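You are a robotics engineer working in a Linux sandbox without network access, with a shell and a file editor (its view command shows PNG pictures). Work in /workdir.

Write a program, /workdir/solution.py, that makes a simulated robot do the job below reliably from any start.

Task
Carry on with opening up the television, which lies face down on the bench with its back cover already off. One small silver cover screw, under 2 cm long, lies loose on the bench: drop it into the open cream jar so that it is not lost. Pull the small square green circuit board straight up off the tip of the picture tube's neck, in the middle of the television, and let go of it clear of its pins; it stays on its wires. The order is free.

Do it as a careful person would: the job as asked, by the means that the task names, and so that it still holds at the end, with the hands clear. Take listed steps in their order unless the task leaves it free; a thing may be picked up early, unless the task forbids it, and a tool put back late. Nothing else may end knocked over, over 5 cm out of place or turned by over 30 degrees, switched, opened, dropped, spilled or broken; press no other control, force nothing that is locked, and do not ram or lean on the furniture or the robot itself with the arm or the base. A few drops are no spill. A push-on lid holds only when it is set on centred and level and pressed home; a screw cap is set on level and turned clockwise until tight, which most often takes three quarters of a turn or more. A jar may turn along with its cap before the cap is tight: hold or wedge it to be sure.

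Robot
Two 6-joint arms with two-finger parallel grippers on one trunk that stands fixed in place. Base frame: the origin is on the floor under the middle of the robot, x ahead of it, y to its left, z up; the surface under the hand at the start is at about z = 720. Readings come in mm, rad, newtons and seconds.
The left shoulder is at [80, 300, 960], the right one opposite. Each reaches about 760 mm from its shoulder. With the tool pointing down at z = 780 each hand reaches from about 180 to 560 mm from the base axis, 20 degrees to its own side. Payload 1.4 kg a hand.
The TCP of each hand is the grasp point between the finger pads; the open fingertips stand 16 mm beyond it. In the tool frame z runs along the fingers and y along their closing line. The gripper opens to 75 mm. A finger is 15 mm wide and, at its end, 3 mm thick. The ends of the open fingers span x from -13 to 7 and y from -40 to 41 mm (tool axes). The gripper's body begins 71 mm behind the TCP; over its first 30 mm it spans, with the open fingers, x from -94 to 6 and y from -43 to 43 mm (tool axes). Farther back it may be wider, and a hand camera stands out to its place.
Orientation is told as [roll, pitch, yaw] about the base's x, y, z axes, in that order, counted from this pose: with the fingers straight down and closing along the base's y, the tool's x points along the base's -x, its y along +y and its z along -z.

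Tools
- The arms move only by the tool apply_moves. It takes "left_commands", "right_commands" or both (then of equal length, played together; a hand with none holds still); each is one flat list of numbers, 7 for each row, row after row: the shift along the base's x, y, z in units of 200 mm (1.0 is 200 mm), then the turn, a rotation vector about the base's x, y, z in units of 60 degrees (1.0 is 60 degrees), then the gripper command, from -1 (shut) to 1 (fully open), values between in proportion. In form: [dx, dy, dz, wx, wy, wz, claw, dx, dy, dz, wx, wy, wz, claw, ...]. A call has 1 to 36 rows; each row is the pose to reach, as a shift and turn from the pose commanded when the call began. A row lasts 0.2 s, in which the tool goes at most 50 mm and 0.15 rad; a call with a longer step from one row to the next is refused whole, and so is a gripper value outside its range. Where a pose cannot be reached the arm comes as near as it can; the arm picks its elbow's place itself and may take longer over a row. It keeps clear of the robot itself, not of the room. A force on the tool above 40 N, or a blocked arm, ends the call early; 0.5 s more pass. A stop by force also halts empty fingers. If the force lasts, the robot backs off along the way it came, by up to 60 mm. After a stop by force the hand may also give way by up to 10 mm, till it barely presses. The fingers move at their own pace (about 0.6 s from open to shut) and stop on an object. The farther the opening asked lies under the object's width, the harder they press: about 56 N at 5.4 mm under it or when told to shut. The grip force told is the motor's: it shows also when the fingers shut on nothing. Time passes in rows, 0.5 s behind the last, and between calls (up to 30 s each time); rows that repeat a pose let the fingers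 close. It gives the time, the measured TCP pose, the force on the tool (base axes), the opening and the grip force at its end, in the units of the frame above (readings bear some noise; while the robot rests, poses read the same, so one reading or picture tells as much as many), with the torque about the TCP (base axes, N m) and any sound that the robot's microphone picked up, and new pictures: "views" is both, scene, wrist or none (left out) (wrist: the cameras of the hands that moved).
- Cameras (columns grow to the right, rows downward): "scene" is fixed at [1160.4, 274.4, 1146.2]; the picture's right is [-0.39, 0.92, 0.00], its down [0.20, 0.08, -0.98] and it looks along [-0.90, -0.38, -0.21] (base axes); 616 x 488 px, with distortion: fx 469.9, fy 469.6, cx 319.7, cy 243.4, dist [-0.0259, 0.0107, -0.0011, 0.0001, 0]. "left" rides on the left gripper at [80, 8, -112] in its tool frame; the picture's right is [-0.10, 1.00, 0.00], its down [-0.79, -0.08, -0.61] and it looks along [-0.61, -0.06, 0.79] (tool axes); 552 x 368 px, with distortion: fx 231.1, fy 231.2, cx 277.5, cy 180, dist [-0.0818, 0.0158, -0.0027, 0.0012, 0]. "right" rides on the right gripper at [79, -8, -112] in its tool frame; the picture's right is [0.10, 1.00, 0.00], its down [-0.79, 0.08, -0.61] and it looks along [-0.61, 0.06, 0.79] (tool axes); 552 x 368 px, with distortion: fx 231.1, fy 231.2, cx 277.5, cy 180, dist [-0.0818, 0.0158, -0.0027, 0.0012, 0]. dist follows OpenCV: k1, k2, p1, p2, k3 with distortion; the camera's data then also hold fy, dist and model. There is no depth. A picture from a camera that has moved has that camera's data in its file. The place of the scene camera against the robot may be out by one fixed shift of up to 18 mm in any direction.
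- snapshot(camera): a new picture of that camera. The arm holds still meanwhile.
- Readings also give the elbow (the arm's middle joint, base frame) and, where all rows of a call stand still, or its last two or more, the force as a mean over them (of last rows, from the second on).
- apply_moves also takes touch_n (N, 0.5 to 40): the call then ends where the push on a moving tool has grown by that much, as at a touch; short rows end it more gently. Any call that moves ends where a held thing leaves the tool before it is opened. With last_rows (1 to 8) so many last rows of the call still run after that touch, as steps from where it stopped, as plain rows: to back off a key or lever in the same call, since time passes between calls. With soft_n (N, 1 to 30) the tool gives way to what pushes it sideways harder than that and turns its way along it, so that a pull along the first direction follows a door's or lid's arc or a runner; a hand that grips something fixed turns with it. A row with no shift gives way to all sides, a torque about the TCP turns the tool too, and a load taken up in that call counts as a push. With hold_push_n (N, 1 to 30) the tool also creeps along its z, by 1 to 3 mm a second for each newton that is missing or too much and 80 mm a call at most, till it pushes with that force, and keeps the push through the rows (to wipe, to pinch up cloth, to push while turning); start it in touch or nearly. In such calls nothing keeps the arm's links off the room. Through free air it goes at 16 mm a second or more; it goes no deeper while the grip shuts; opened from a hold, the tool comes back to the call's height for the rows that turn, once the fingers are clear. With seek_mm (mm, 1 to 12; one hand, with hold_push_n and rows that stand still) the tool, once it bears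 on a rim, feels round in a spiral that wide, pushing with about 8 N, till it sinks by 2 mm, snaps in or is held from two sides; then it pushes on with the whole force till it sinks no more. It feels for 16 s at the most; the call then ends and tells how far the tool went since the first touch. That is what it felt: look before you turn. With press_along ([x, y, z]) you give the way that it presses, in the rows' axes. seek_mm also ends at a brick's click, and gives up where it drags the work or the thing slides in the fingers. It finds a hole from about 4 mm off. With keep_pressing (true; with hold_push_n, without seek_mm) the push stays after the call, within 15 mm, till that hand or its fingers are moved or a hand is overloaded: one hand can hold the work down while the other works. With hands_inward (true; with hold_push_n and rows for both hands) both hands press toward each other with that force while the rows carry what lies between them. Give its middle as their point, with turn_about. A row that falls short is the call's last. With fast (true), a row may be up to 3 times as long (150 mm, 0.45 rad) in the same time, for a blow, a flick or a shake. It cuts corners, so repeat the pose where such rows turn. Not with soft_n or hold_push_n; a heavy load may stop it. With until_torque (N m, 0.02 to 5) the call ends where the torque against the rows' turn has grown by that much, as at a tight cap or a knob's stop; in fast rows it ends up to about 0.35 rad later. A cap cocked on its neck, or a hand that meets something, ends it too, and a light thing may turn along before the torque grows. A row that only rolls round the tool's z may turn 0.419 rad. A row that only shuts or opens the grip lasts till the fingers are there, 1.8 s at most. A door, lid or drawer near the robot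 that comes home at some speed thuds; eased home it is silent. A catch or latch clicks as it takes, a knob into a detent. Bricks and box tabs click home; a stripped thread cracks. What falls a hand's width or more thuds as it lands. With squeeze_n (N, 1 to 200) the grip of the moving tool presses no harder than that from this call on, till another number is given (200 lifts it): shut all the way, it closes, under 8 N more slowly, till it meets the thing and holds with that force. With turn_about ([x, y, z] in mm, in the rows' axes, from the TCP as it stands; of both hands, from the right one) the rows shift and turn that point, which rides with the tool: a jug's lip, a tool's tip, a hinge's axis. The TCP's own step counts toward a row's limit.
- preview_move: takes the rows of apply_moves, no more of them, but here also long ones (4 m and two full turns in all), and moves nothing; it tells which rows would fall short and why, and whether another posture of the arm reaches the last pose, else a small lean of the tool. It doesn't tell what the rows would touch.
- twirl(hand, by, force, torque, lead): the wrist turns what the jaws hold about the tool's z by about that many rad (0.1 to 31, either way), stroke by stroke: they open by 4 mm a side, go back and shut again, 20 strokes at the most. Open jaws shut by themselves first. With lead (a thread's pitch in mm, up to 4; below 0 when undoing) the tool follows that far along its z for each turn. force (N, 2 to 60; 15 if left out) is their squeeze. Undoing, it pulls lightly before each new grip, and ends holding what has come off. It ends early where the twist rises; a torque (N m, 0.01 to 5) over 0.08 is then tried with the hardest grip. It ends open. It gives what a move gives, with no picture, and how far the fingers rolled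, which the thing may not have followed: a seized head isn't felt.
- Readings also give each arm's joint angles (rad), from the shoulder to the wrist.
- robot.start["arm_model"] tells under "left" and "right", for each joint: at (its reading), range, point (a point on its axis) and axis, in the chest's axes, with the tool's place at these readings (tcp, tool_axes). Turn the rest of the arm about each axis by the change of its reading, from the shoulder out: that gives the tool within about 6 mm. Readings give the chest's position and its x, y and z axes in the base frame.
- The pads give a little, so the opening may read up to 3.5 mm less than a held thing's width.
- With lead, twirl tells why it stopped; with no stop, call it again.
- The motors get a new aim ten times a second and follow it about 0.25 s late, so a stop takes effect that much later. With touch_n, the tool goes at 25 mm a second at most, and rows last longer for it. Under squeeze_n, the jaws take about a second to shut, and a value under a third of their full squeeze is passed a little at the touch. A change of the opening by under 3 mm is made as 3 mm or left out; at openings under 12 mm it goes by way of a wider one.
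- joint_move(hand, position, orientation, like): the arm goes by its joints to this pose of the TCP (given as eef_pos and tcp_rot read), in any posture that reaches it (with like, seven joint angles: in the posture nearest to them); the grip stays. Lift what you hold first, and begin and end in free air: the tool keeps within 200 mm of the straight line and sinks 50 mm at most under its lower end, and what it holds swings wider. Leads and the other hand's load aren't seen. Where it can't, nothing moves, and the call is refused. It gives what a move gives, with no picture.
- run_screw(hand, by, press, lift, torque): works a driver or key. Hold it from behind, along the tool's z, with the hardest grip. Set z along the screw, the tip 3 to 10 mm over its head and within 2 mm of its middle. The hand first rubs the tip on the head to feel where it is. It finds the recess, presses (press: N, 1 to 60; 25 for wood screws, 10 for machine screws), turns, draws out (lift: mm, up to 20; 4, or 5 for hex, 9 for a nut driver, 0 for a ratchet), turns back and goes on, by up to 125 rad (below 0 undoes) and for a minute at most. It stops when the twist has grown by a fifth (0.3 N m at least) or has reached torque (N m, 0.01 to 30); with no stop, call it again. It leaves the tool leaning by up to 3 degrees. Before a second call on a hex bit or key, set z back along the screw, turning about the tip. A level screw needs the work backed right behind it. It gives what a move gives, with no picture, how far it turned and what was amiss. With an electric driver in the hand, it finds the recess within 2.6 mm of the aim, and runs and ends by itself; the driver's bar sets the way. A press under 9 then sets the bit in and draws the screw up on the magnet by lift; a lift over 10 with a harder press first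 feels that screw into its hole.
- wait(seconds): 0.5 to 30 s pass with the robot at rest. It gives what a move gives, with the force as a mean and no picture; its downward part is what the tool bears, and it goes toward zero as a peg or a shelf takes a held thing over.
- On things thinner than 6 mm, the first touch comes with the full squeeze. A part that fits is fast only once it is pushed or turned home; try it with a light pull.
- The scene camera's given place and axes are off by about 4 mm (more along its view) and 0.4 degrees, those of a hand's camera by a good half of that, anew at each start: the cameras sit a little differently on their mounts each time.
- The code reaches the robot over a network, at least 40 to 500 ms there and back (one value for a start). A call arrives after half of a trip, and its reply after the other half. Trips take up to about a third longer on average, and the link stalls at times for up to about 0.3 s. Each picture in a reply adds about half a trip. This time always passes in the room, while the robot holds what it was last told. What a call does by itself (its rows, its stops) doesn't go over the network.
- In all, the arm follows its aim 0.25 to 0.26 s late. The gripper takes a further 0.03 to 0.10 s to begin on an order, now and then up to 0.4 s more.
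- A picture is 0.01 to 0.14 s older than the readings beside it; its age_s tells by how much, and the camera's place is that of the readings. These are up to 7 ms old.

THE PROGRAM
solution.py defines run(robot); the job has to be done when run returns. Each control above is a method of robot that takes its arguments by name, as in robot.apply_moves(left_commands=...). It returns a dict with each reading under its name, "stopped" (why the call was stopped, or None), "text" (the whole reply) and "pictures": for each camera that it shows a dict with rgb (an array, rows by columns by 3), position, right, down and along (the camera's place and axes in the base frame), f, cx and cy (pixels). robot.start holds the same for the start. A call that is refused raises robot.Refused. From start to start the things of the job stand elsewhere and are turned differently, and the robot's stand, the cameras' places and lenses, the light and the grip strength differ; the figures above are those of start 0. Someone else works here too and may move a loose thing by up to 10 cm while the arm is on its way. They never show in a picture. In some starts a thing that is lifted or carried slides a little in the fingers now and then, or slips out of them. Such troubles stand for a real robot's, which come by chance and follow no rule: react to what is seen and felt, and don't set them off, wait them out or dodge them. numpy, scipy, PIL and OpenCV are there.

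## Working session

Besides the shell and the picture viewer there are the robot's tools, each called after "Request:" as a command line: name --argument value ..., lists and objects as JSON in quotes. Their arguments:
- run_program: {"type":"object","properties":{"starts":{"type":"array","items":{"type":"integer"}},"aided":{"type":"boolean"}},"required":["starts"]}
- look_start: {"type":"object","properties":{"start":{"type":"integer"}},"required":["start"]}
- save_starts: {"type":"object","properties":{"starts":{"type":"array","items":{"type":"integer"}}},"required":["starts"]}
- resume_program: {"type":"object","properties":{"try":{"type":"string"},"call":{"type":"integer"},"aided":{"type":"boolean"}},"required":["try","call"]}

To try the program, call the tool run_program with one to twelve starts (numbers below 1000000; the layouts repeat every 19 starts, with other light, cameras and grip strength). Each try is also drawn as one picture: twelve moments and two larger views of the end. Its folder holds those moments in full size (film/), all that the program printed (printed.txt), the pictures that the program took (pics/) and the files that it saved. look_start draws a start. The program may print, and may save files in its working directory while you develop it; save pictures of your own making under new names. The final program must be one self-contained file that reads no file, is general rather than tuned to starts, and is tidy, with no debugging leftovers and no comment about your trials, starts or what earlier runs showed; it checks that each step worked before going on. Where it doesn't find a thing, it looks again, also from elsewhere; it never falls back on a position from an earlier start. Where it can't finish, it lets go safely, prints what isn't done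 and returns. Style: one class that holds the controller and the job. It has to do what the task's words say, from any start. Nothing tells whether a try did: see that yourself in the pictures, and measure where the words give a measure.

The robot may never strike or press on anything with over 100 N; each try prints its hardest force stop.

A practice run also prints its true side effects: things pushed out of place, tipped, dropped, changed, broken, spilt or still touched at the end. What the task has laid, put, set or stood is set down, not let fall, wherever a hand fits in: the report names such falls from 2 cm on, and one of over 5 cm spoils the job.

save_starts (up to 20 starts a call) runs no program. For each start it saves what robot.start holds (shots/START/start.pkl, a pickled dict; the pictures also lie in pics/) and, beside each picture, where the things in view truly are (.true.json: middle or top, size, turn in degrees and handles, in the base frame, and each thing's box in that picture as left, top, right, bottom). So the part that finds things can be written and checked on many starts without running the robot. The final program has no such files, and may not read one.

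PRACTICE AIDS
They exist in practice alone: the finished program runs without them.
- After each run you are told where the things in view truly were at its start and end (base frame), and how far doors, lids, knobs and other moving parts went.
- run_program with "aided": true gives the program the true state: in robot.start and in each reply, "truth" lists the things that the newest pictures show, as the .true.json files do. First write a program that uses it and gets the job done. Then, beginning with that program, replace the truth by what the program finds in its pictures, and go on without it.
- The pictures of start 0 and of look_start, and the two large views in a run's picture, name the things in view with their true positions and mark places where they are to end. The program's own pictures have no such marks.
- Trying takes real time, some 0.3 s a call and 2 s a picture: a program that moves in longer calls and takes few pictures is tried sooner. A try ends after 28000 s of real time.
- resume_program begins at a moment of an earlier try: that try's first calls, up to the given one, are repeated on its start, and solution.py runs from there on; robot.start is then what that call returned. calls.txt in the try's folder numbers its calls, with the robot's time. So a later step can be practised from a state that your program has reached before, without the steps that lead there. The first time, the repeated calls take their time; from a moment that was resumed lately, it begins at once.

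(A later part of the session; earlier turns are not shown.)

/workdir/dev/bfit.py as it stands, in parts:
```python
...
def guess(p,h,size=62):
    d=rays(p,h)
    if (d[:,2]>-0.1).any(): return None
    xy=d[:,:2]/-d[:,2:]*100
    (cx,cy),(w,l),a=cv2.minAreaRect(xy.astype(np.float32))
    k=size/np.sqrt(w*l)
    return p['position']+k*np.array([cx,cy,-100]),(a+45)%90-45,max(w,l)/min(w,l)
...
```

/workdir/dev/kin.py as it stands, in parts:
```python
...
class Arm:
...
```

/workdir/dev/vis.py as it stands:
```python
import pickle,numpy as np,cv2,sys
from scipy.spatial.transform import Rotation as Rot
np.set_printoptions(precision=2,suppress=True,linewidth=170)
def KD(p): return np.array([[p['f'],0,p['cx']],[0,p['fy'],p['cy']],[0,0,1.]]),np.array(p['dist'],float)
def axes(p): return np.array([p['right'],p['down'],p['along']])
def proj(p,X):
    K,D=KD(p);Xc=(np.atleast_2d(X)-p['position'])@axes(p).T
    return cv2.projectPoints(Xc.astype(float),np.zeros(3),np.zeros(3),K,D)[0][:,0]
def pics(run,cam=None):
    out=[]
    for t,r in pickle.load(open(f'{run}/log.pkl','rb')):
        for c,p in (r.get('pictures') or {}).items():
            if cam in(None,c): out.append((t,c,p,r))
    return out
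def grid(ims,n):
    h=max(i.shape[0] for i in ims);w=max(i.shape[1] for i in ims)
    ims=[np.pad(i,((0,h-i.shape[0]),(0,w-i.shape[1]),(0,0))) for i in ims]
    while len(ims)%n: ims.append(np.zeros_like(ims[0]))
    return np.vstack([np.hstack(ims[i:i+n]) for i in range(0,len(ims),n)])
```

```bash
cd /workdir; cat dev/sfit.py dev/est.py; cat solution.py
```

```text
from vis import *
from bfit import rays
from kin import Arm
import jfit,fing
from scipy.optimize import least_squares
from scipy.ndimage import map_coordinates
from scipy.special import erf
R0=np.diag([-1.,1,-1])
def unit(v): return v/np.linalg.norm(v)
def fit_screw(p,uv,rng,up=np.array([0,0,1.])):
    rgb=p['rgb'];s0=p['f']/rng;k=int(9*s0)*2+5;w=int(16*s0)+4
    L=np.log(rgb+12.)-np.log(cv2.medianBlur(rgb,k)+12.)
    u,v=int(uv[0]),int(uv[1])
    V,U=np.mgrid[max(v-w,0):v+w+1,max(u-w,0):u+w+1];px=np.c_[U.ravel(),V.ravel()].astype(float)
    keep=np.hypot(*(px-uv).T)<w;px=px[keep];Y=L[V,U].reshape(-1,3)[keep]
    Y=np.c_[Y.mean(1),(Y[:,2]-Y[:,0])*.5]
    ray=unit(rays(p,uv)[0]);C=p['position']+ray*rng
    e1=unit(-up+ray*(up@ray));e2=np.cross(ray,e1)
    d=rays(p,px);d=d/(d@ray)[:,None]*rng;A,Cc=d@e1,d@e2
    sn=np.sqrt(1-(up@ray)**2);cs=abs(up@ray)
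    def basis(x):
        a0,c0,th,ls,bl=x;s=np.exp(ls)
        a=((A-a0)*np.cos(th)+(Cc-c0)*np.sin(th))/s+8.5*sn;c=(-(A-a0)*np.sin(th)+(Cc-c0)*np.cos(th))/s
        soft=lambda d:.5-.5*erf(d*s0/(1.41*np.exp(bl)))
        ah=a-1.8*sn;ra=np.hypot(4*cs,1.9*sn)
        q=np.hypot(ah/ra,c/4)+1e-6;head=soft((q-1)*q/(np.hypot(ah/ra**2,c/16)+1e-6))
        shank=soft(np.hypot(a-np.clip(a,2*sn,15.3*sn),c)-1.7)*(1-head)
        return np.c_[shank,head,head*ah/ra,np.exp(-((ah+1.3*sn)/(.5*ra))**2/2-(c/2.2)**2/2),np.exp(-((a-17*sn)/(2+4*cs))**2/2-(c/5)**2/2),np.ones_like(a),A/20,Cc/20]
    def f(x):
        B=basis(x);return np.r_[(Y-B@np.linalg.lstsq(B,Y,rcond=None)[0]).ravel(),x[2]*.1,x[3]*.1,x[4]*.1]
    r=least_squares(f,np.zeros(5),x_scale=[1,1,.1,.1,.3],max_nfev=30);x=r.x
    B=basis(x);co=np.linalg.lstsq(B,Y,rcond=None)[0]
    base=Y-B[:,5:]@np.linalg.lstsq(B[:,5:],Y,rcond=None)[0]
    mid=C+e1*x[0]+e2*x[1]
    return dict(ray=unit(mid-p['position']),rng=rng/np.exp(x[3]),th=np.degrees(x[2]),blur=np.exp(x[4]),r2=1-(r.fun**2).sum()/(base**2).sum(),amp=co[:4,0])
def blobs(p,near,rad):
    g=p['rgb'].mean(2).astype(np.uint8);D=np.log(cv2.medianBlur(g,21)+12.)-np.log(g+12.)
    s0=p['f']/np.linalg.norm(near-p['position']);D=cv2.GaussianBlur(D,(0,0),2*s0,sigmaY=4*s0)
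    q=proj(p,near)[0];V,U=np.indices(D.shape);D[np.hypot(U-q[0],V-q[1])>rad]=-1
    v,u=np.unravel_index(D.argmax(),D.shape);return np.array([u,v],float)
OUT=np.array([[-32.8,38.3,-18.6],[-7.6,38.3,16.6],[4.9,38.3,16],[5.3,40.4,16],[7.1,44.3,-13.6],[6.5,52.9,-32.6]])
def samples(O):
    P=[];T=[]
    for k,n in enumerate((8,4,2,6,8)):
        t=(np.arange(n)+.5)/n
        P.append(O[k]+t[:,None]*(O[k+1]-O[k]));T.append(np.tile(O[k+1]-O[k],(n,1)))
    P=np.vstack(P);T=np.vstack(T);T/=np.linalg.norm(T,axis=1)[:,None]
    return np.vstack([P,P*[1,-1,1]]),np.vstack([T,T*[1,-1,1]]),np.repeat([1,-1],len(P))
def mount(g,c):
    x=np.zeros(3);P,T,sg=samples(OUT)
    for w in (9,5,3,2):
        q=proj(c,P-x);t=proj(c,P+T-x)-q;t/=np.linalg.norm(t,axis=1)[:,None]
        n=np.c_[t[:,1],-t[:,0]]*sg[:,None];s=np.arange(-w-1,w+1.01,.25)
        Sx=q[:,None]+n[:,None]*s[None,:,None];pr=map_coordinates(np.log(g+10),[Sx[...,1],Sx[...,0]],order=1)
        gr=pr[:,8:]-pr[:,:-8];e=q+n*s[4:-4][gr.argmax(1)][:,None];ok=gr.max(1)>.15
        x=least_squares(lambda x:np.r_[((proj(c,P-x)-e)*n).sum(1)*ok,x/4],x,loss='soft_l1',f_scale=.4).x
    return x
if __name__=='__main__':
  ALL=[]
  for s in fing.S:
    L=pics(f'../runs/004_start{s}','left');arm=Arm(L[0][3]['arm_model']['left'])
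    T={x['name']:np.array(x.get('centre',0)) for r in L for x in r[3]['truth']}
    sh=mount(*fing.comp(s,'left'));obs=[]
    for t,c,p,r in L:
        R=Rot.from_euler('xyz',r['left_tcp_rot']).as_matrix()@R0;p=dict(p,position=p['position']+R@sh)
        _,_,P,A=arm.fk(np.array(r['left_joint angles'])[arm.idx],True)
        if t in('start','survey','jar'):
            g=jfit.jar_guess(p)[0];c,tl,q,_=jfit.rim(p,g[0],29.2)
            if g[1]>.35 and q>.85: obs.append(dict(k='jar',t=t,p=p['position'],P=P,A=A,ray=unit(c-p['position']),rng=np.linalg.norm(c-p['position']),up=Rot.from_rotvec([*np.radians(tl),0]).apply([0,0,1.])))
        if t in('survey','screw'):
            sc=T['cover screw']
            if proj(p,sc)[0][1]<32: continue
            uv=blobs(p,sc,25);f=fit_screw(p,uv,np.linalg.norm(sc-p['position']))
            if f['r2']>.6: obs.append(dict(f,k='screw',t=t,p=p['position'],P=P,A=A))
            else: print('bad',s,t,f)
    ALL.append((s,obs,T))
  pickle.dump(ALL,open('obs.pkl','wb'))
from vis import *
from scipy.optimize import least_squares
def corr(o,d):
    R=np.eye(3);t=np.zeros(3)
    for P,A,a in zip(o['P'],o['A'],d):
        r=Rot.from_rotvec(A*a/57.3).as_matrix();t=t+R@(P-r@P);R=R@r
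    return R,t
for s,obs,T in pickle.load(open('obs.pkl','rb')):
    out=[]
    for ssz,usejar in ((10,1),(10,0),(.03,1)):
        def f(x):
            r=[x[:6]/[1,1,1.2,3,2.5,2.5],[(x[8]-x[11]+74.5)/1,(x[8]-728.5)/3]]
            for o in obs:
                if o['k']=='jar' and not usejar and o['t']=='jar': continue
                R,t=corr(o,x[:6]);X=x[6:9] if o['k']=='screw' else x[9:12]
                v=R.T@(X-t)-o['p'];n=np.linalg.norm(v)
                r+=[(v/n-o['ray'])*57.3/.4,[np.log(n/o['rng'])/(ssz*(n/150)**2 if o['k']=='screw' else .012)]]
                if o['k']=='jar': r.append((R@o['up'])[:2]*57.3/1.2)
            return np.concatenate(r)
        r=least_squares(f,np.r_[np.zeros(6),T['cover screw'],T['cream plastic jar']+[0,0,42]]);x=r.x
        S=[o for o in obs if o['k']=='screw'];n=[np.linalg.norm(corr(o,x[:6])[0].T@(x[6:9]-corr(o,x[:6])[1])-o['p']) for o in S]
        out.append(n[-1])
        if ssz==10 and usejar:
            be=[np.degrees(np.linalg.norm((corr(o,x[:6])[0].T@(x[6:9]-corr(o,x[:6])[1])-o['p'])/k-o['ray'])) for o,k in zip(S,n)]
            print(s,'d',x[:6],'err',x[6:9]-T['cover screw'],x[9:11]-T['cream plastic jar'][:2],'rms %.2f'%np.sqrt(np.mean(r.fun**2)),'\n    size/est',np.array([o['rng']/k for o,k in zip(S,n)]),'bear',np.array(be),'r2',np.array([o['r2'] for o in S]),'th %.1f'%S[-1]['th'],end=' ')
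    print('rng',np.array(out))
import sys,os
sys.path.insert(0,'/workdir/dev')
from base import *
import base
def run(robot):
    b=B(robot);h='left'
    bd=np.array(b.truth['tube neck board']['centre']);sc=bd+[73,390,-259];jar=np.array(b.truth['cream plastic jar']['centre'])
    aj=np.degrees(np.arctan2(*(sc-jar)[[1,0]]))
    az=aj+35 if aj+35<10 else aj-35
    b.go('left',(470,200,930),ori(-20,30))
    q=sc+[0,35,0]
    b.go('left',q+[0,0,110],ori(az,38))
    b.go('left',q+[0,0,50],ori(az,38),claw=-.6,it=2)
    def st(d,**kw):
        p=b.pose(h)[0];t=b.s['t'];r=b.rel(h,d,**kw);print(d,b.pose(h)[0]-p,'z',r['left_eef_pos'][2],'F',r['left_ft_force'],r['left_tcp_rot'][1],'dt %.1f'%(r['t']-t),[l for l in r['text'].split('\n')[1:] if not l.startswith(('left','right','chest'))])
    for d in ([2,0,0],[2,0,0],[-2,0,0],[-2,0,0],[0,2,0],[0,2,0],[0,-2,0],[0,-2,0],[0,0,2],[0,0,2],[0,0,-2],[0,0,-2],[0,0,-20]): st(d)
    for i in range(11): st([0,0,-3])
    st([0,0,25],step=8)
    st([0,0,0],hold=10,hold_push_n=2,press_along=[0,0,-1])
    st([0,0,0],hold=10,hold_push_n=2,press_along=[0,0,-1])
    st([0,0,25],step=8)
    st([0,0,-35],step=2,touch_n=4)
    b.save()
```

```bash
cd /workdir; cat dev/fing.py; python -c "
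import pickle,json
d=pickle.load(open('shots/0/start.pkl','rb'))
print(d.keys())
print(json.dumps(d['arm_model']['left']))
"; cat shots/0/pics/*scene*.true.json | head -c 3500; ls runs/007_start4 runs/007_start4/*|head -50
```

```text
from vis import *
from scipy.optimize import least_squares
from scipy.ndimage import map_coordinates
R0=np.diag([-1.,1,-1])
S=[1,2,4,5,7,9,12,14,15,17]
def toolcam(p,r,h):
    R=Rot.from_euler('xyz',r[h+'_tcp_rot']).as_matrix()@R0
    return dict(p,position=(p['position']-np.array(r[h+'_eef_pos']))@R,right=p['right']@R,down=p['down']@R,along=p['along']@R)
def comp(s,h):
    P=pics(f'../runs/004_start{s}',h)
    g=np.max([cv2.GaussianBlur(p['rgb'].astype(np.float32).mean(2),(0,0),.7) for t,c,p,r in P],0)
    return g,toolcam(P[0][2],P[0][3],h)
if __name__=='__main__':
    ims=[]
    for h in('left','right'):
        g,c=comp(12,h);print(c['position'],c['right'],c['down'],c['along'])
        im=cv2.resize(np.clip((g[130:290,100:470]/255.)**.6*255,0,255).astype(np.uint8),None,fx=4,fy=4,interpolation=cv2.INTER_CUBIC)
        ims.append(im)
    cv2.imwrite('a.png',np.vstack(ims))
dict_keys(['stopped', 'text', 't', 'left_eef_pos', 'left_tcp_rot', 'left_ft_force', 'left_ft_torque', 'left_finger_gap', 'left_grip_force', 'left_joint angles', 'left_elbow', 'right_eef_pos', 'right_tcp_rot', 'right_ft_force', 'right_ft_torque', 'right_finger_gap', 'right_grip_force', 'right_joint angles', 'right_elbow', 'chest position', 'chest axes', 'pictures', 'arm_model'])
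{"at": [-0.00279, 0.46548, 0.0, 1.62682, 1.04772, 1.57725, -0.00506], "range": [[-2.58309, 3.01942], [-1.53589, 2.05949], [0.0, 0.0], [0.03491, 3.05433], [-1.53589, 1.53589], [0.03491, 3.10669], [-2.05949, 2.05949]], "point": [[60.0, 300.0, -40.9], [80.0, 300.0, 0.0], [80.0, 300.0, 0.0], [198.5, 300.4, 235.9], [440.8, 301.0, 165.9], [480.4, 301.1, 92.0], [441.0, 301.3, 56.6]], "axis": [[0.0, 0.0, -1.0], [-0.0027, 1.0, 0.0], [0.0, 0.0, 0.0], [-0.0027, 1.0, 0.0], [-0.0027, 1.0, 0.0], [1.0, 0.0027, 0.0016], [-0.0016, -0.0064, 1.0]], "slides": [false, false, false, false, false, false, false], "tcp": [397.2, 302.2, -74.5], "tool_axes": [[-1.0, 0.0023, -0.0016], [0.0023, 1.0, 0.0064], [0.0016, 0.0064, -1.0]]}
{"time_s": 0.0, "things": [{"name": "cover screw", "centre": [615.0, 49.0, 728.0], "size": [8.0, 8.0, 17.0], "yaw": -45.0, "tilt": 1, "foot_top_z": [720.0, 737.0], "box": [326, 430, 332, 441]}, {"name": "screw jar", "top": [477.0, 151.0, 724.0], "size": [58.0, 58.0], "yaw": -130.0}, {"name": "tube neck board", "centre": [542.0, -340.0, 987.0], "size": [64.0, 60.0, 15.0], "yaw": -104.0, "tilt": 0, "foot_top_z": [980.0, 994.0], "box": [116, 218, 166, 233]}, {"name": "tube television", "centre": [561.0, -345.0, 878.0], "size": [486.0, 460.0, 316.0], "yaw": -104.0, "tilt": 0, "foot_top_z": [720.0, 1036.0], "box": [-1, 207, 316, 480]}, {"name": "cream plastic jar", "centre": [477.0, 151.0, 761.0], "size": [84.0, 84.0, 83.0], "yaw": -130.0, "tilt": 0, "foot_top_z": [720.0, 803.0], "box": [394, 350, 450, 421]}, {"name": "cross-head screwdriver", "centre": [264.0, -249.0, 733.0], "size": [261.0, 29.0, 29.0], "yaw": 69.0, "tilt": 1, "foot_top_z": [715.0, 750.0]}, {"name": "neck board wires", "centre": [621.0, -370.0, 979.0], "corners": [[684.0, -367.0, 992.0], [640.0, -332.0, 978.0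], [567.0, -367.0, 994.0], [597.0, -407.0, 977.0]], "top_z": 994.0, "box": [87, 223, 117, 236]}, {"name": "jar lid", "centre": [636.0, 212.0, 727.0], "size": [72.0, 71.0, 15.0], "yaw": -135.0, "tilt": 0, "foot_top_z": [720.0, 735.0], "box": [413, 455, 475, 497]}, {"name": "blue mains tester", "centre": [735.0, 77.0, 727.0], "size": [142.0, 16.0, 15.0], "yaw": -132.0, "tilt": 41, "foot_top_z": [716.0, 738.0], "box": [290, 463, 315, 498]}, {"name": "terminal circuit board", "centre": [52.0, -548.0, 731.0], "size": [88.0, 94.0, 22.0], "yaw": -41.0, "tilt": 0, "foot_top_z": [720.0, 742.0], "box": [198, 270, 233, 285]}]}runs/007_start4/calls.txt
runs/007_start4/film.png
runs/007_start4/log.pkl
runs/007_start4/printed.txt
runs/007_start4/solution.py

runs/007_start4:
calls.txt
film
film.png
log.pkl
pics
printed.txt
solution.py

runs/007_start4/film:
00_0s.png
01_6s.png
02_6s.png
03_12s.png
04_18s.png
05_24s.png
06_24s.png
07_30s.png
08_36s.png
09_43s.png
10_43s.png
11_47s.png

runs/007_start4/pics:
000_left.json
000_left.png
000_right.json
000_right.png
000_scene.json
000_scene.png
```

View /workdir/start0/pics/000_scene.png

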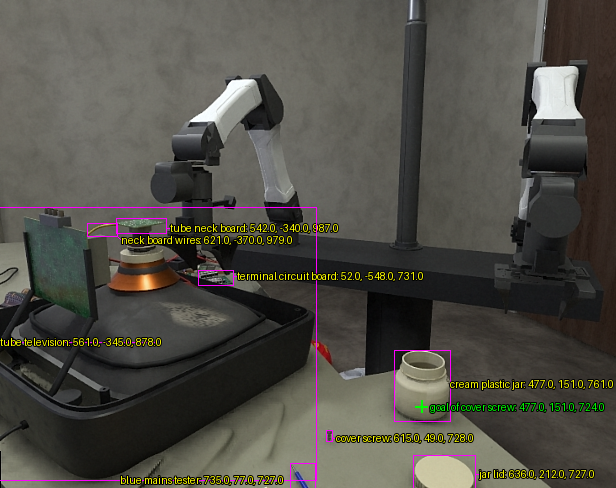

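```bash
cd /workdir/dev; cat > m.py <<'E'
from vis import *
L=pics('../runs/004_start4','left')
print([(t,r['left_eef_pos']) for t,c,p,r in L])
cv2.imwrite('a.png',grid([p['rgb'][...,::-1] for t,c,p,r in L][:9],3))
L=pics('../runs/004_start4','right')
print([(t,r['right_eef_pos']) for t,c,p,r in L])
cv2.imwrite('b.png',grid([p['rgb'][...,::-1] for t,c,p,r in L][:6],3))
E
python m.py
```

```text
[('start', [398.3, 300.8, 886.5]), ('survey', [399.0, 251.4, 994.8]), ('survey', [471.8, 198.5, 940.6]), ('screw', [647.2, 87.4, 893.6]), ('screw', [649.2, 85.2, 823.1]), ('screw', [650.1, 84.4, 791.4]), ('screw', [654.8, 82.3, 772.2]), ('jar', [507.4, 178.8, 926.4]), ('jar', [507.9, 179.6, 883.4]), ('jar', [506.5, 180.1, 833.7])]
[('start', [398.7, -298.2, 884.4]), ('survey', [377.8, -299.0, 1131.2]), ('board', [552.7, -301.6, 1113.5]), ('board', [576.2, -302.8, 1062.7]), ('board', [577.6, -304.5, 1017.5])]
```

View /workdir/dev/a.png

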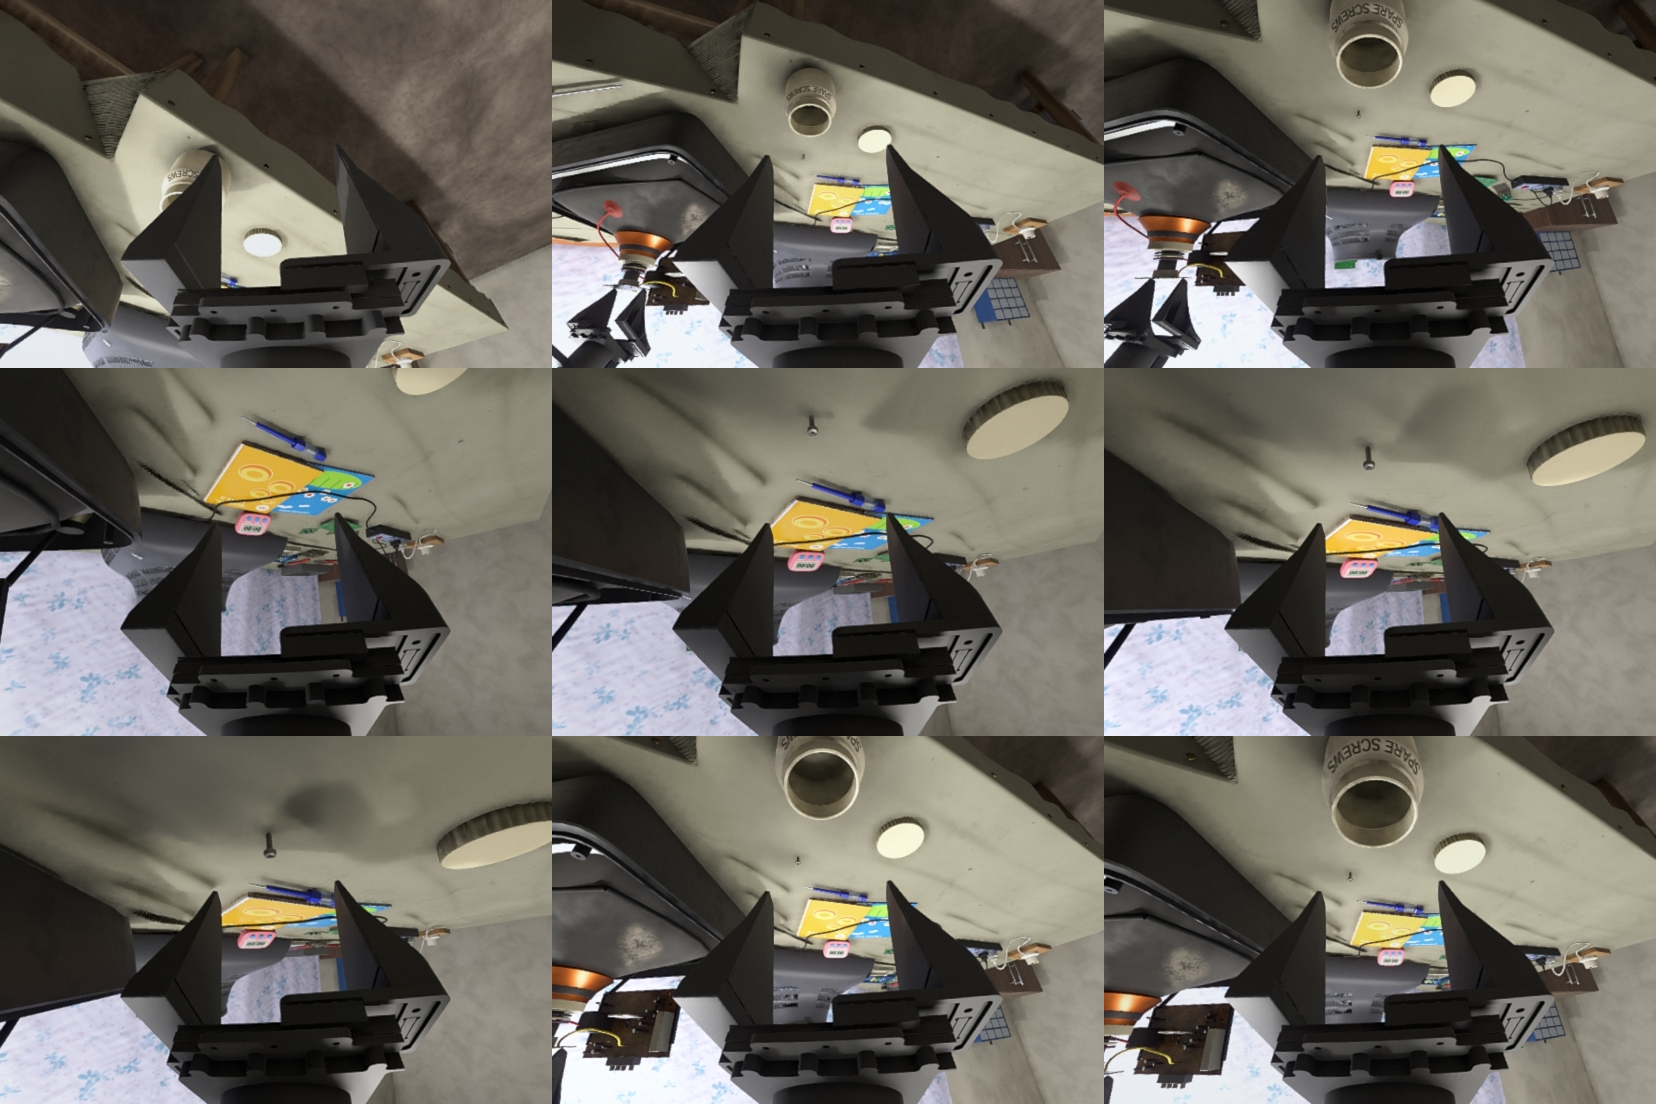

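View /workdir/dev/b.png

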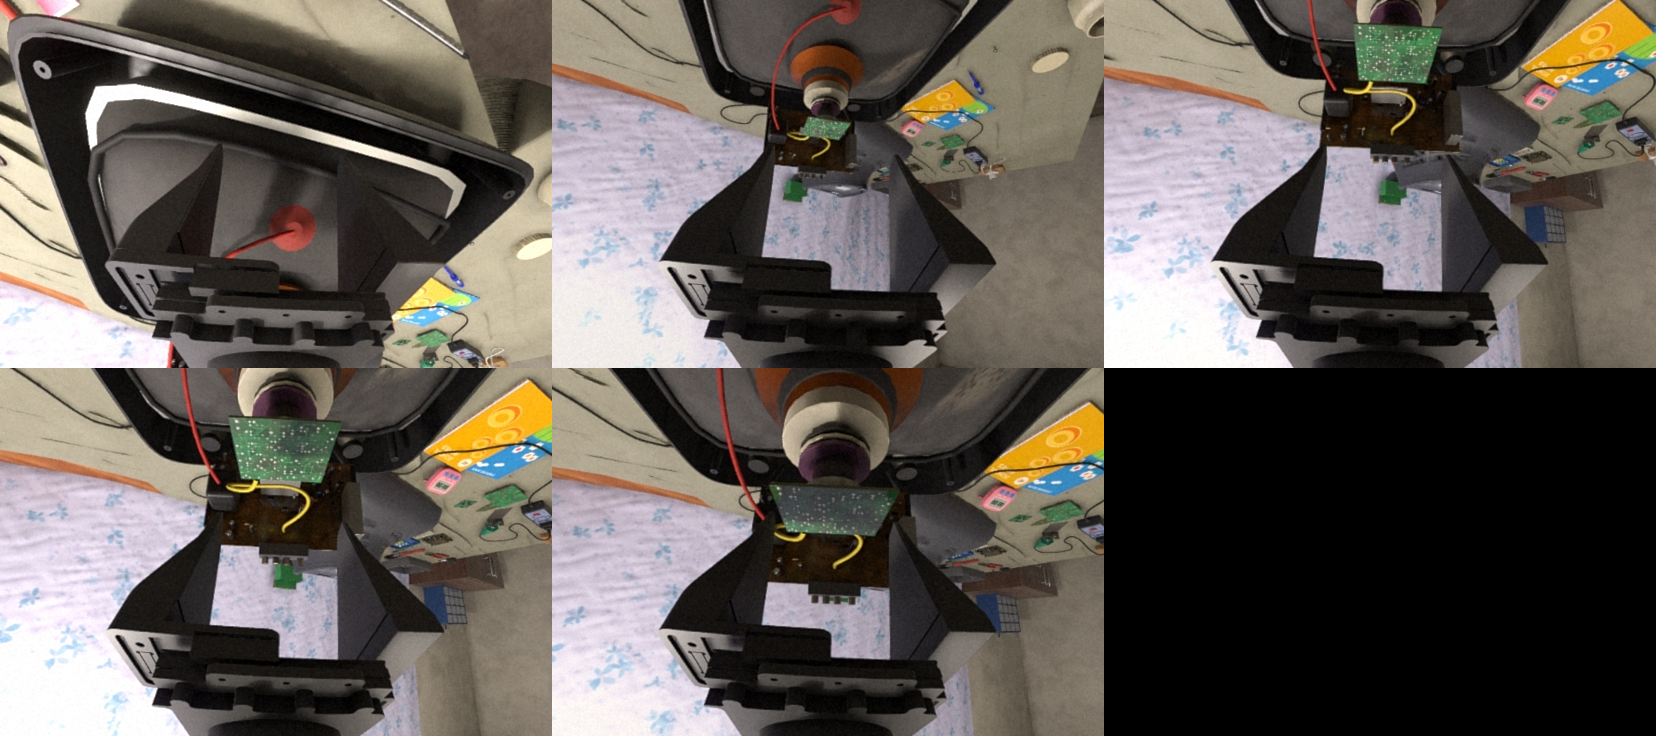

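```bash
cd /workdir/dev; cat > m.py <<'E'
from vis import *
from kin import Arm
L=pickle.load(open('../runs/005_start0/log.pkl','rb'))
arm=Arm(L[0][1]['arm_model']['right'])
for t,r in L:
    if 'right_eef_pos' in r: print(t,r['t'],r['right_eef_pos'],np.degrees(r['right_tcp_rot']),r['right_ft_force'],r['right_ft_torque'],r['right_finger_gap'],np.array(r['right_joint angles'])[arm.idx]*1000,'pop' in r['text'])
print(L[-3][1]['text'])
E
python m.py; sed -n 1,60p ../runs/005_start0/solution.py; tail -12 ../runs/005_start0/calls.txt | cut -c1-200
```

```text
start 0.0 [394.8, -301.1, 884.7] [0.   0.46 0.11] [0.5, -0.3, 0.3] [0.02, 0.01, -0.02] 75.0 [  -3.  468. 1628. 1054. 1571.   -3.] False
 1.2 [346.6, -302.2, 913.4] [0.   0.46 0.  ] [4.1, 0.1, 0.1] [-0.05, 0.0, -0.04] 75.0 [  -7.  262. 1798. 1093. 1571.   -7.] False
 3.0 [344.0, -300.1, 1032.0] [-0.11 -9.4   0.23] [0.1, -0.5, -1.4] [-0.03, -0.04, 0.01] 75.0 [   2.   82. 1517. 1379. 1571.   -3.] False
 5.0 [496.9, -325.9, 1097.4] [  0.23 -38.27 -13.81] [-3.6, 0.2, -1.6] [0.03, 0.06, 0.05] 75.0 [ -26.  283. 1121. 1080. 1700.  169.] False
 5.0 [496.9, -325.9, 1097.4] [  0.23 -38.27 -13.81] [-3.6, 0.2, -1.6] [0.03, 0.06, 0.05] 75.0 [ -26.  283. 1121. 1080. 1700.  169.] False
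 6.6 [540.8, -341.2, 1060.4] [  0.92 -35.7  -15.81] [2.5, 1.0, 1.8] [0.0, 0.08, -0.07] 75.0 [ -65.  485.  969. 1073. 1677.  173.] False
 6.6 [540.8, -341.2, 1060.4] [  0.92 -35.7  -15.81] [2.5, 1.0, 1.8] [0.0, 0.08, -0.07] 75.0 [ -65.  485.  969. 1073. 1677.  173.] False
 7.8 [542.4, -341.0, 1034.2] [  0.63 -34.38 -15.58] [7.0, -0.9, 2.3] [-0.02, 0.07, 0.0] 75.0 [ -65.  478. 1080.  990. 1677.  173.] False
 7.8 [542.4, -341.0, 1034.2] [  0.63 -34.38 -15.58] [7.0, -0.9, 2.3] [-0.02, 0.07, 0.0] 75.0 [ -65.  478. 1080.  990. 1677.  173.] False
 8.9 [544.0, -341.1, 1015.3] [  0.69 -34.61 -15.58] [5.1, 0.8, 2.2] [-0.03, 0.05, 0.0] 75.0 [ -65.  463. 1182.  902. 1677.  173.] False
 9.9 [544.0, -341.2, 1012.7] [  0.69 -34.61 -15.58] [5.5, -0.1, 2.1] [-0.09, 0.08, -0.03] 75.0 [ -65.  463. 1192.  892. 1677.  173.] False
 9.9 [544.0, -341.2, 1012.7] [  0.69 -34.61 -15.58] [5.5, -0.1, 2.1] [-0.09, 0.08, -0.03] 75.0 [ -65.  463. 1192.  892. 1677.  173.] False
 11.7 [543.7, -341.3, 984.5] [  0.69 -34.38 -15.58] [4.2, 0.2, 1.6] [-0.04, 0.03, -0.03] 75.0 [ -65.  450. 1319.  778. 1677.  171.] False
 11.7 [543.7, -341.3, 984.5] [  0.69 -34.38 -15.58] [4.2, 0.2, 1.6] [-0.04, 0.03, -0.03] 75.0 [ -65.  450. 1319.  778. 1677.  171.] False
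 13.6 [543.8, -341.0, 984.5] [  0.8  -34.38 -15.81] [2.1, 0.0, 0.3] [-0.2, 0.16, -0.15] 63.0 [ -65.  450. 1319.  778. 1676.  175.] False
 14.9 [543.8, -340.9, 984.6] [  0.8  -34.38 -15.93] [-2.4, 0.0, -3.9] [-0.25, -0.01, -0.13] 63.0 [ -65.  452. 1318.  780. 1677.  176.] False
 16.1 [543.8, -341.2, 984.8] [  0.8  -34.09 -15.87] [-4.8, 1.2, -7.1] [-0.24, -0.17, -0.16] 63.0 [ -65.  456. 1309.  789. 1677.  176.] False
 17.3 [543.5, -341.2, 985.1] [  0.69 -33.69 -15.93] [-5.9, 0.5, -8.3] [-0.11, -0.18, -0.08] 63.0 [ -65.  463. 1295.  805. 1676.  178.] False
 18.5 [543.4, -341.2, 985.4] [  0.57 -33.17 -15.93] [-4.8, 0.3, -9.6] [-0.07, -0.15, -0.1] 63.0 [ -65.  471. 1278.  822. 1676.  178.] False
 19.7 [543.1, -341.1, 985.9] [  0.57 -32.72 -15.87] [2.5, -0.4, -7.1] [0.0, -0.1, -0.01] 63.0 [ -65.  480. 1260.  840. 1674.  180.] False
 20.9 [543.5, -340.4, 986.1] [  0.52 -32.37 -15.81] [-2.8, -1.0, -10.8] [0.07, -0.13, 0.04] 63.0 [ -65.  485. 1248.  850. 1674.  180.] False
 22.2 [543.4, -340.7, 986.4] [  0.52 -31.91 -15.81] [-3.0, -0.7, -12.1] [0.03, -0.12, 0.02] 63.0 [ -65.  494. 1230.  867. 1672.  180.] False
 23.4 [543.3, -340.3, 986.6] [  0.52 -31.4  -15.7 ] [-2.8, -0.5, -11.7] [0.05, -0.12, 0.04] 63.0 [ -65.  504. 1213.  885. 1670.  180.] False
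 24.6 [543.2, -340.6, 986.8] [  0.52 -31.   -15.81] [-2.5, -0.8, -14.6] [-0.01, -0.13, -0.03] 63.0 [ -66.  511. 1199.  899. 1670.  180.] False
 25.8 [543.2, -340.0, 987.1] [  0.4 -30.6 -15.7] [-3.4, -1.0, -14.6] [0.06, -0.14, 0.03] 63.0 [ -65.  518. 1183.  915. 1669.  180.] False
 27.0 [542.9, -340.1, 987.3] [  0.4  -29.91 -15.7 ] [-3.2, -0.7, -16.0] [0.06, -0.14, 0.05] 63.0 [ -66.  532. 1157.  939. 1667.  180.] False
 28.2 [544.2, -340.6, 1022.9] [  1.2  -33.4  -16.21] [0.2, 1.1, -2.7] [0.01, -0.05, 0.0] 63.0 [ -66.  494. 1094.  977. 1669.  180.] True
 29.5 [543.6, -340.2, 1029.1] [  1.26 -33.58 -16.21] [-0.5, -0.4, -3.6] [0.02, -0.06, 0.0] 63.0 [ -66.  494. 1072.  997. 1669.  180.] False
 30.6 [543.9, -340.2, 1035.9] [  1.38 -33.98 -16.16] [-2.0, 0.8, -3.8] [0.03, -0.01, -0.02] 63.0 [ -66.  496. 1044. 1016. 1669.  180.] False
 30.6 [543.9, -340.2, 1035.9] [  1.38 -33.98 -16.16] [-2.0, 0.8, -3.8] [0.03, -0.01, -0.02] 63.0 [ -66.  496. 1044. 1016. 1669.  180.] False
t: 29.5
left_eef_pos: [397.3, 302.4, 885.6]
left_tcp_rot: [0.007, -0.002, -0.002]
left_ft_force: [-0.2, 0.6, -0.3]
left_ft_torque: [-0.03, 0.02, 0.01]
left_finger_gap: 75.0
left_grip_force: 0.1
left_joint angles: [-0.003, 0.466, 0.0, 1.627, 1.047, 1.578, -0.005]
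left_elbow: [198.1, 300.0, 1195.9]
right_eef_pos: [543.6, -340.2, 1029.1]
right_tcp_rot: [0.022, -0.586, -0.283]
right_ft_force: [-0.5, -0.4, -3.6]
right_ft_torque: [0.02, -0.06, 0.0]
right_finger_gap: 63.0
right_grip_force: 55.7
right_joint angles: [-0.066, 0.494, 0.0, 1.072, 0.997, 1.669, 0.18]
right_elbow: [205.1, -310.0, 1192.1]
right joints allow a turn about the tool's z of: [1.92, -2.269]
chest position: [0.1, 0.1, 960.0]
chest axes: [[1.0, 0.0, 0.0], [0.0, 1.0, 0.0], [0.0, 0.0, 1.0]]
import sys,os
sys.path.insert(0,'/workdir/dev')
from base import *
import bfit
def run(robot):
    b=B(robot);h='right'
    bd=np.array(b.truth['tube neck board']['centre'])+[0,0,7]
    p,R=b.pose('right')
    b.go('right',p+[-50,0,30],R)
    b.go('right',p+[-50,0,150],ori(0,10))
    b.go('right',bd+[-40,10,100],ori(-14,38))
    c=bd
    for up in (70,55):
        pic=b.snap(h)['pictures'][h]
        c,Rb,q,_,_=bfit.board(pic,c);print('board',c,q)
        Rg=Rb@ori(0,38)
        b.go(h,c+[0,0,up],Rg if up==70 else b.pose(h)[1])
    pic=b.snap(h)['pictures'][h]
    c,Rb,q,_,_=bfit.board(pic,c);print('board',c,q)
    p,R=b.pose(h)
    d=Rb.T@(c-p);print('rel',d)
    yaw=np.arctan2(Rb[1,0],Rb[0,0])
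    d=Rot.from_euler('z',np.radians(-14)).apply(d)
    b.go(h,p+d+[0,0,25],R,it=2)
    b.snap(h)
    b.go(h,p+d+[0,0,-4],R,step=8)
    b.snap(h)
    r=b.rel(h,[0,0,0],claw=-1,hold=4,views='both');print(r['right_finger_gap'],r['right_grip_force'],r['right_ft_force'],r['right_eef_pos'])
    for i in range(14):
        r=b.rel(h,[0,0,4],step=2,views='wrist' if i%3==2 else 'none');print(i,r['right_finger_gap'],r['right_grip_force'],r['right_ft_force'],r['right_eef_pos'],r['right_tcp_rot'],[l for l in r['text'].split('\n') if not l.startswith(('left','right','chest'))])
    b.snap('scene')
    b.save()
18 18.5 s apply_moves
19 19.7 s apply_moves
20 20.9 s apply_moves
21 22.2 s apply_moves
22 23.4 s apply_moves
23 24.6 s apply_moves
24 25.8 s apply_moves
25 27.0 s apply_moves
26 28.2 s apply_moves
27 29.5 s apply_moves
28 30.6 s apply_moves
29 30.7 s snapshot
```

View /workdir/runs/006_start0/film.png

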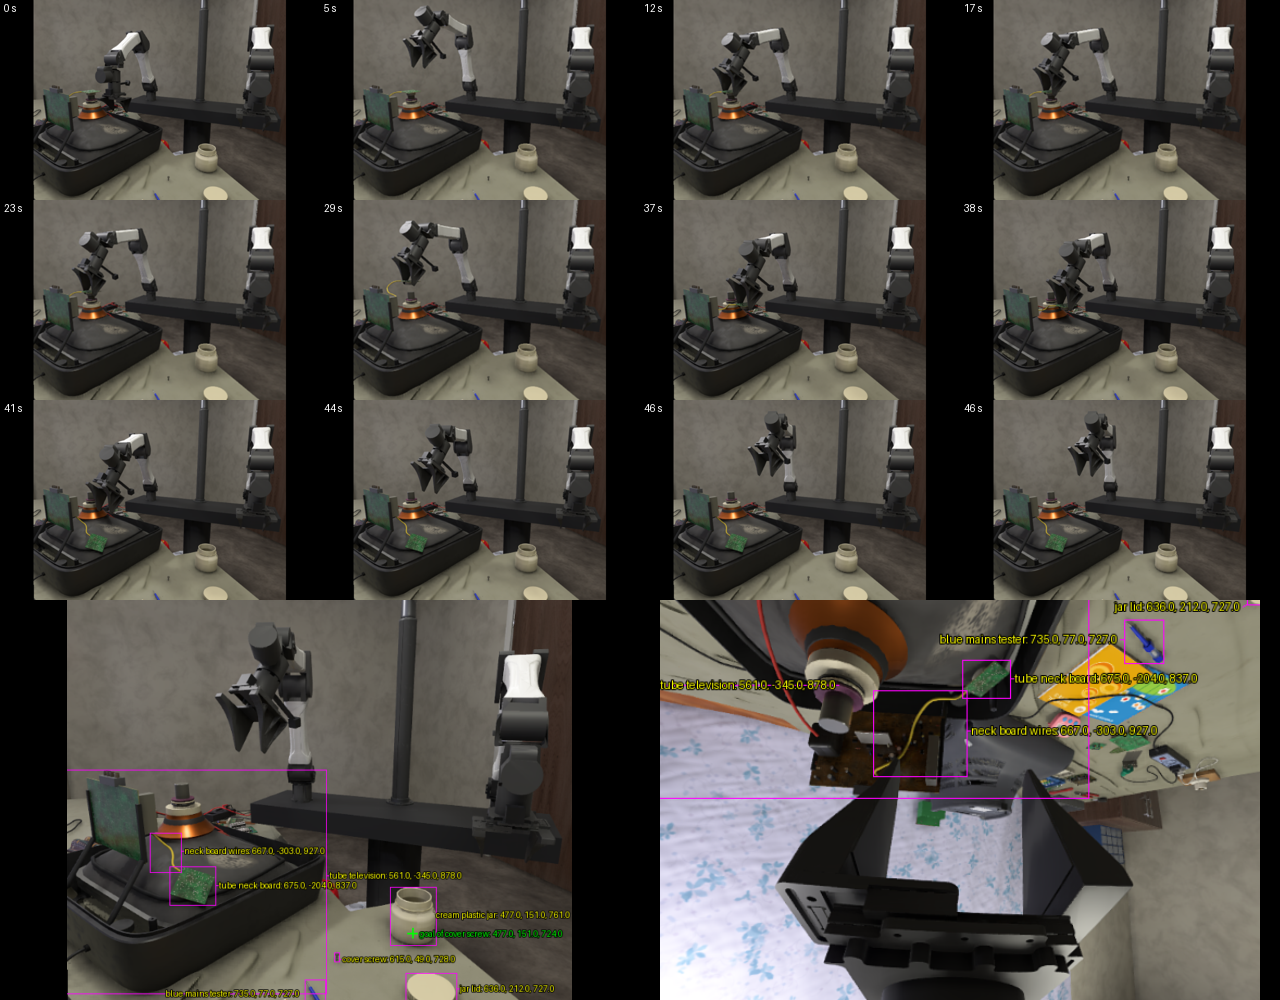

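```bash
cd /workdir/dev; cat > job.py <<'E'
"""Pull the neck board off the picture tube and drop the loose cover screw into the jar.

The right hand does the board and the left hand the screw. Each works from its own camera.
As the joint readings are some degrees off, every sighting goes into a fit of the joints'
offsets together with the places of the things, and the hand is steered by that fit.
Lengths are in mm, in the base frame unless said otherwise.
"""
from types import SimpleNamespace

import cv2
import numpy as np
from scipy.ndimage import map_coordinates
from scipy.optimize import least_squares
from scipy.spatial.transform import Rotation
from scipy.special import erf

UP = np.array([0.0, 0.0, 1.0])
BENCH_Z = 720.0
ATTEMPTS = 6

# Sizes of the things.
BOARD_SIZE = np.array([60.0, 64.0])
TV_HALF_SIZE, TV_CASE_HEIGHT = np.array([250.0, 245.0]), 140.0
JAR_HEIGHT, JAR_RADIUS, MOUTH_RADIUS = 83.0, 42.0, 29.2
SCREW_LENGTH, HEAD_RADIUS, SHANK_RADIUS = 17.0, 4.0, 1.7

# The hand, in its tool frame: the outline of one open finger as its camera sees it, the point
# of the pads that takes the screw, and balls (x, y, z, radius) round the bulk and the line of sight.
FULL_GAP = 75.0
FINGER_OUTLINE = np.array([[-32.8, 38.3, -18.6], [-7.6, 38.3, 16.6], [4.9, 38.3, 16.0],
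                           [5.3, 40.4, 16.0], [7.1, 44.3, -13.6], [6.5, 52.9, -32.6]])
PINCH = np.array([2.5, 0.0, 14.0])
HAND_BALLS = np.array([[0, 22, -10, 15], [0, -22, -10, 15], [-10, 35, -45, 22], [-10, -35, -45, 22],
                       [-20, 35, -85, 30], [-20, -35, -85, 30], [-44, 0, -150, 50],
                       [40, 0, -115, 20], [80, 8, -115, 22], [55, 5, -75, 8], [30, 3, -35, 8]])
JOINT_DOUBT = np.radians([1.0, 1.0, 1.2, 3.0, 2.5, 2.5])

# Poses (x, y, z, heading, pitch) from which a hand looks over its side of the bench.
LOOKOUTS = {
    "right": [(380, -300, 1130, 0, 40), (360, -230, 1130, -15, 32), (360, -370, 1130, 15, 32)],
    "left": [(400, 260, 1000, -20, 20), (470, 200, 930, -20, 30), (450, 90, 960, -10, 20),
             (480, 320, 930, -35, 25), (400, 160, 1000, -10, 0), (540, 120, 920, -20, 30)],
}


def unit(vector):
    return vector / np.linalg.norm(vector, axis=-1, keepdims=True)


def rotation(vector):
    return cv2.Rodrigues(np.asarray(vector, float))[0]


def rotation_vector(matrix):
    return Rotation.from_matrix(matrix).as_rotvec()


def yawed(heading):
    return rotation(UP * np.radians(heading))


def heading_of(vector):
    return np.degrees(np.arctan2(vector[1], vector[0]))


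def hand_frame(heading, pitch):
    """Tool axes with the fingers leaning by pitch from straight down toward the heading (degrees)."""
    return yawed(heading) @ rotation([0, -np.radians(pitch), 0]) @ np.diag([-1.0, 1.0, -1.0])


def project(view, points):
    """Pixels at which the points show; those well outside the field of view land off the picture."""
    local = (np.atleast_2d(points) - view.origin) @ view.axes.T
    x, y = (local[:, :2] / np.maximum(local[:, 2:], 1e-3)).T
    k1, k2, p1, p2 = view.dist[:4]
    r2 = x * x + y * y
    radial = 1 + k1 * r2 + k2 * r2 ** 2
    bent = np.c_[x * radial + 2 * p1 * x * y + p2 * (r2 + 2 * x * x),
                 y * radial + 2 * p2 * x * y + p1 * (r2 + 2 * y * y)]
    return np.where(r2[:, None] < 3, bent * np.diag(view.lens)[:2] + view.lens[:2, 2], -1000.0)


def rays(view, pixels):
    pixels = np.array(pixels, float).reshape(-1, 1, 2)
    flat = cv2.undistortPoints(pixels, view.lens, view.dist)[:, 0]
    return unit(np.c_[flat, np.ones(len(flat))] @ view.axes)


def fit_outline(image, outline, doubt, reaches, least_step):
    """Lay a model's outline on the edges at which the image brightens toward the outline's normals.

    outline(parameters) gives pixels and normals. Returns the parameters and the share of the
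    outline that lies on an edge.
    """
    parameters = np.zeros(len(doubt))
    for reach in reaches:
        pixels, normals = outline(parameters)
        steps = np.arange(-reach - 1, reach + 1.01, 0.25)
        probes = pixels[:, None] + normals[:, None] * steps[:, None]
        profiles = np.mean([map_coordinates(image, (probes + side * normals[:, None, ::-1] * [1, -1]).T[::-1],
                                            order=1, mode="nearest").T for side in (-1, 0, 1)], axis=0)
        rise = profiles[:, 8:] - profiles[:, :-8]
        edges = pixels + normals * steps[4:-4][rise.argmax(1), None]
        seen = (rise.max(1) > least_step) & (edges.min(1) > 2)
        fit = least_squares(lambda p: np.r_[((outline(p)[0] - edges) * normals).sum(1) * seen, p / doubt],
                            parameters, loss="soft_l1", f_scale=0.4)
        parameters = fit.x
    return parameters, np.mean(seen & (np.abs(fit.fun[:len(seen)]) < 0.9))


def seen_edges(view, points, tangents, inside=None):
    """Pixels and normals of edge points; the normals point toward the pixel of inside, if given."""
    pixels = project(view, points)
    along = project(view, points + tangents) - pixels
    normals = unit(np.c_[along[:, 1], -along[:, 0]] + 1e-9)
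    if inside is not None:
        normals *= np.sign(((project(view, inside) - pixels) * normals).sum(1, keepdims=True))
    return pixels, normals


class TelevisionJob:
    def __init__(self, robot):
        self.robot = robot
        self.readings = dict(robot.start)
        self.left, self.right = self.describe_arm("left"), self.describe_arm("right")
        self.seat = None
        self.board_pulled = False
        self.jar = None
        self.pickup = None

    def run(self):
        self.leave_start()
        self.attempt(self.remove_board, self.right, "the neck board is not off the tube")
        self.attempt(self.stow_screw, self.left, "the cover screw is not in the jar")

    def attempt(self, step, arm, undone):
        """Try a step till it reports no trouble, and leave the hand empty and clear."""
        for _ in range(ATTEMPTS):
            try:
                step()
                break
            except (RuntimeError, self.robot.Refused) as trouble:
                print(f"{arm.name} hand: {trouble}")
                self.withdraw(arm)
        else:
            print(f"Not done: {undone}.")
        self.withdraw(arm, for_good=True)

    # Arms

    def describe_arm(self, name):
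        start = self.robot.start
        model, picture = start["arm_model"][name], start["pictures"][name]
        chest, chest_axes = np.array(start["chest position"]), np.array(start["chest axes"])
        joints = [i for i, (low, high) in enumerate(model["range"]) if high > low]
        tool = Rotation.from_euler("xyz", start[f"{name}_tcp_rot"]).as_matrix() @ hand_frame(0, 0)
        return SimpleNamespace(
            name=name, joints=joints, rest=np.array(model["at"])[joints], limits=np.array(model["range"])[joints],
            pivots=np.array(model["point"])[joints] @ chest_axes + chest,
            axes=unit(np.array(model["axis"])[joints] @ chest_axes),
            tcp=np.array(model["tcp"]) @ chest_axes + chest, tool=(np.array(model["tool_axes"]) @ chest_axes).T,
            nominal_eye=(np.array(picture["position"]) - start[f"{name}_eef_pos"]) @ tool, eye_shift=np.zeros(3),
            eye_axes=np.array([picture[axis] for axis in ("right", "down", "along")]) @ tool,
            backdrop=picture["rgb"].mean(2), offsets=np.zeros(6), bench=BENCH_Z, things=[], opening=FULL_GAP)

    @staticmethod
    def forward(arm, angles):
        """The TCP, the tool's axes, and the joints' pivots and axes at these joint angles."""
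        turn, shift, pivots, axes = np.eye(3), np.zeros(3), [], []
        for pivot, axis, angle in zip(arm.pivots, arm.axes, angles - arm.rest):
            pivots.append(turn @ pivot + shift)
            axes.append(turn @ axis)
            turn = turn @ rotation(axis * angle)
            shift = pivots[-1] - turn @ pivot
        return turn @ arm.tcp + shift, turn @ arm.tool, np.array(pivots), np.array(axes)

    def inverse(self, arm, position, frame):
        """The joint readings at which the tool truly has this pose, or None if it is out of reach."""
        angles = arm.rest.copy()
        for _ in range(40):
            tcp, tool, pivots, axes = self.forward(arm, angles + arm.offsets)
            error = np.r_[position - tcp, 200 * rotation_vector(frame @ tool.T)]
            if np.linalg.norm(error) < 0.05:
                return angles
            jacobian = np.c_[np.cross(axes, tcp - pivots), 200 * axes].T
            step = np.linalg.solve(jacobian.T @ jacobian + 25 * np.eye(6), jacobian.T @ error)
            angles = np.clip(angles + step / max(1, np.abs(step).max() / 0.3), *(arm.limits + [0.05, -0.05]).T)
        return None

    def angles(self, arm):
        return np.array(self.readings[f"{arm.name}_joint angles"])[arm.joints]

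    def pose(self, arm):
        return self.forward(arm, self.angles(arm) + arm.offsets)[:2]

    def gap(self, arm):
        return self.readings[f"{arm.name}_finger_gap"]

    def shift(self, arm, shift, turn=(0, 0, 0), pace=30.0, rests=1):
        """Move straight by at most pace mm a row."""
        count = int(max(1, np.ceil(np.linalg.norm(shift) / pace), np.ceil(np.linalg.norm(turn) / 0.12)))
        count = min(count, 36 - rests)
        whole = np.r_[np.divide(shift, 200), np.divide(turn, np.radians(60))]
        rows = [[*(whole * min(row / count, 1)), 2 * arm.opening / FULL_GAP - 1] for row in range(1, count + rests + 1)]
        reply = self.robot.apply_moves(**{f"{arm.name}_commands": np.ravel(rows).tolist()}, views="none")
        self.readings.update(reply)
        if reply["stopped"]:
            raise RuntimeError(f"the move was stopped ({reply['stopped']})")

    def move(self, arm, position, frame, pace=30.0):
        goal = self.inverse(arm, position, frame)
        if goal is None:
            raise RuntimeError("a pose is out of reach")
        (here, tool), (there, turned) = self.forward(arm, self.angles(arm))[:2], self.forward(arm, goal)[:2]
        self.shift(arm, there - here, rotation_vector(turned @ tool.T), pace)

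    def grip(self, arm, opening):
        arm.opening = opening
        self.shift(arm, np.zeros(3), rests=3)

    def lower(self, arm, point, goal, step):
        """Step a point of the tool down onto goal, or till the hand bears on something.

        Returns how far above the goal the point has come to rest.
        """
        stalls = 0
        for _ in range(40):
            tcp, tool = self.pose(arm)
            error = goal - tcp - tool @ point
            if error[2] > -1 or stalls == 3:
                break
            drop = np.clip(-error[2], 2.5, step)
            self.shift(arm, [*error[:2] * (stalls == 0), -drop], pace=4.0)
            stalls = stalls + 1 if tcp[2] - self.pose(arm)[0][2] < 0.2 * drop else 0
        return -error[2]

    def rise(self, arm, height, pace=20.0):
        for _ in range(3):
            missing = height - self.pose(arm)[0][2]
            if missing > 6:
                self.shift(arm, UP * missing, pace=pace)

    def go_to_lookout(self, arm, lookout):
        self.move(arm, np.array(lookout[:3], float), hand_frame(*lookout[3:]), pace=40.0)

    def leave_start(self):
        """Draw the right hand back from the tube's neck before it rises out of the television."""
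        self.shift(self.right, [-50, 0, 30])
        self.shift(self.right, [0, 0, 120], [0, -np.radians(10), 0])

    def withdraw(self, arm, for_good=False):
        """Bring the hand up clear of the work; for good, also empty and back to its first lookout."""
        try:
            if arm is self.right:
                self.grip(arm, FULL_GAP)
                if self.seat is not None:
                    self.rise(arm, self.seat.position[2] + 60)
            else:
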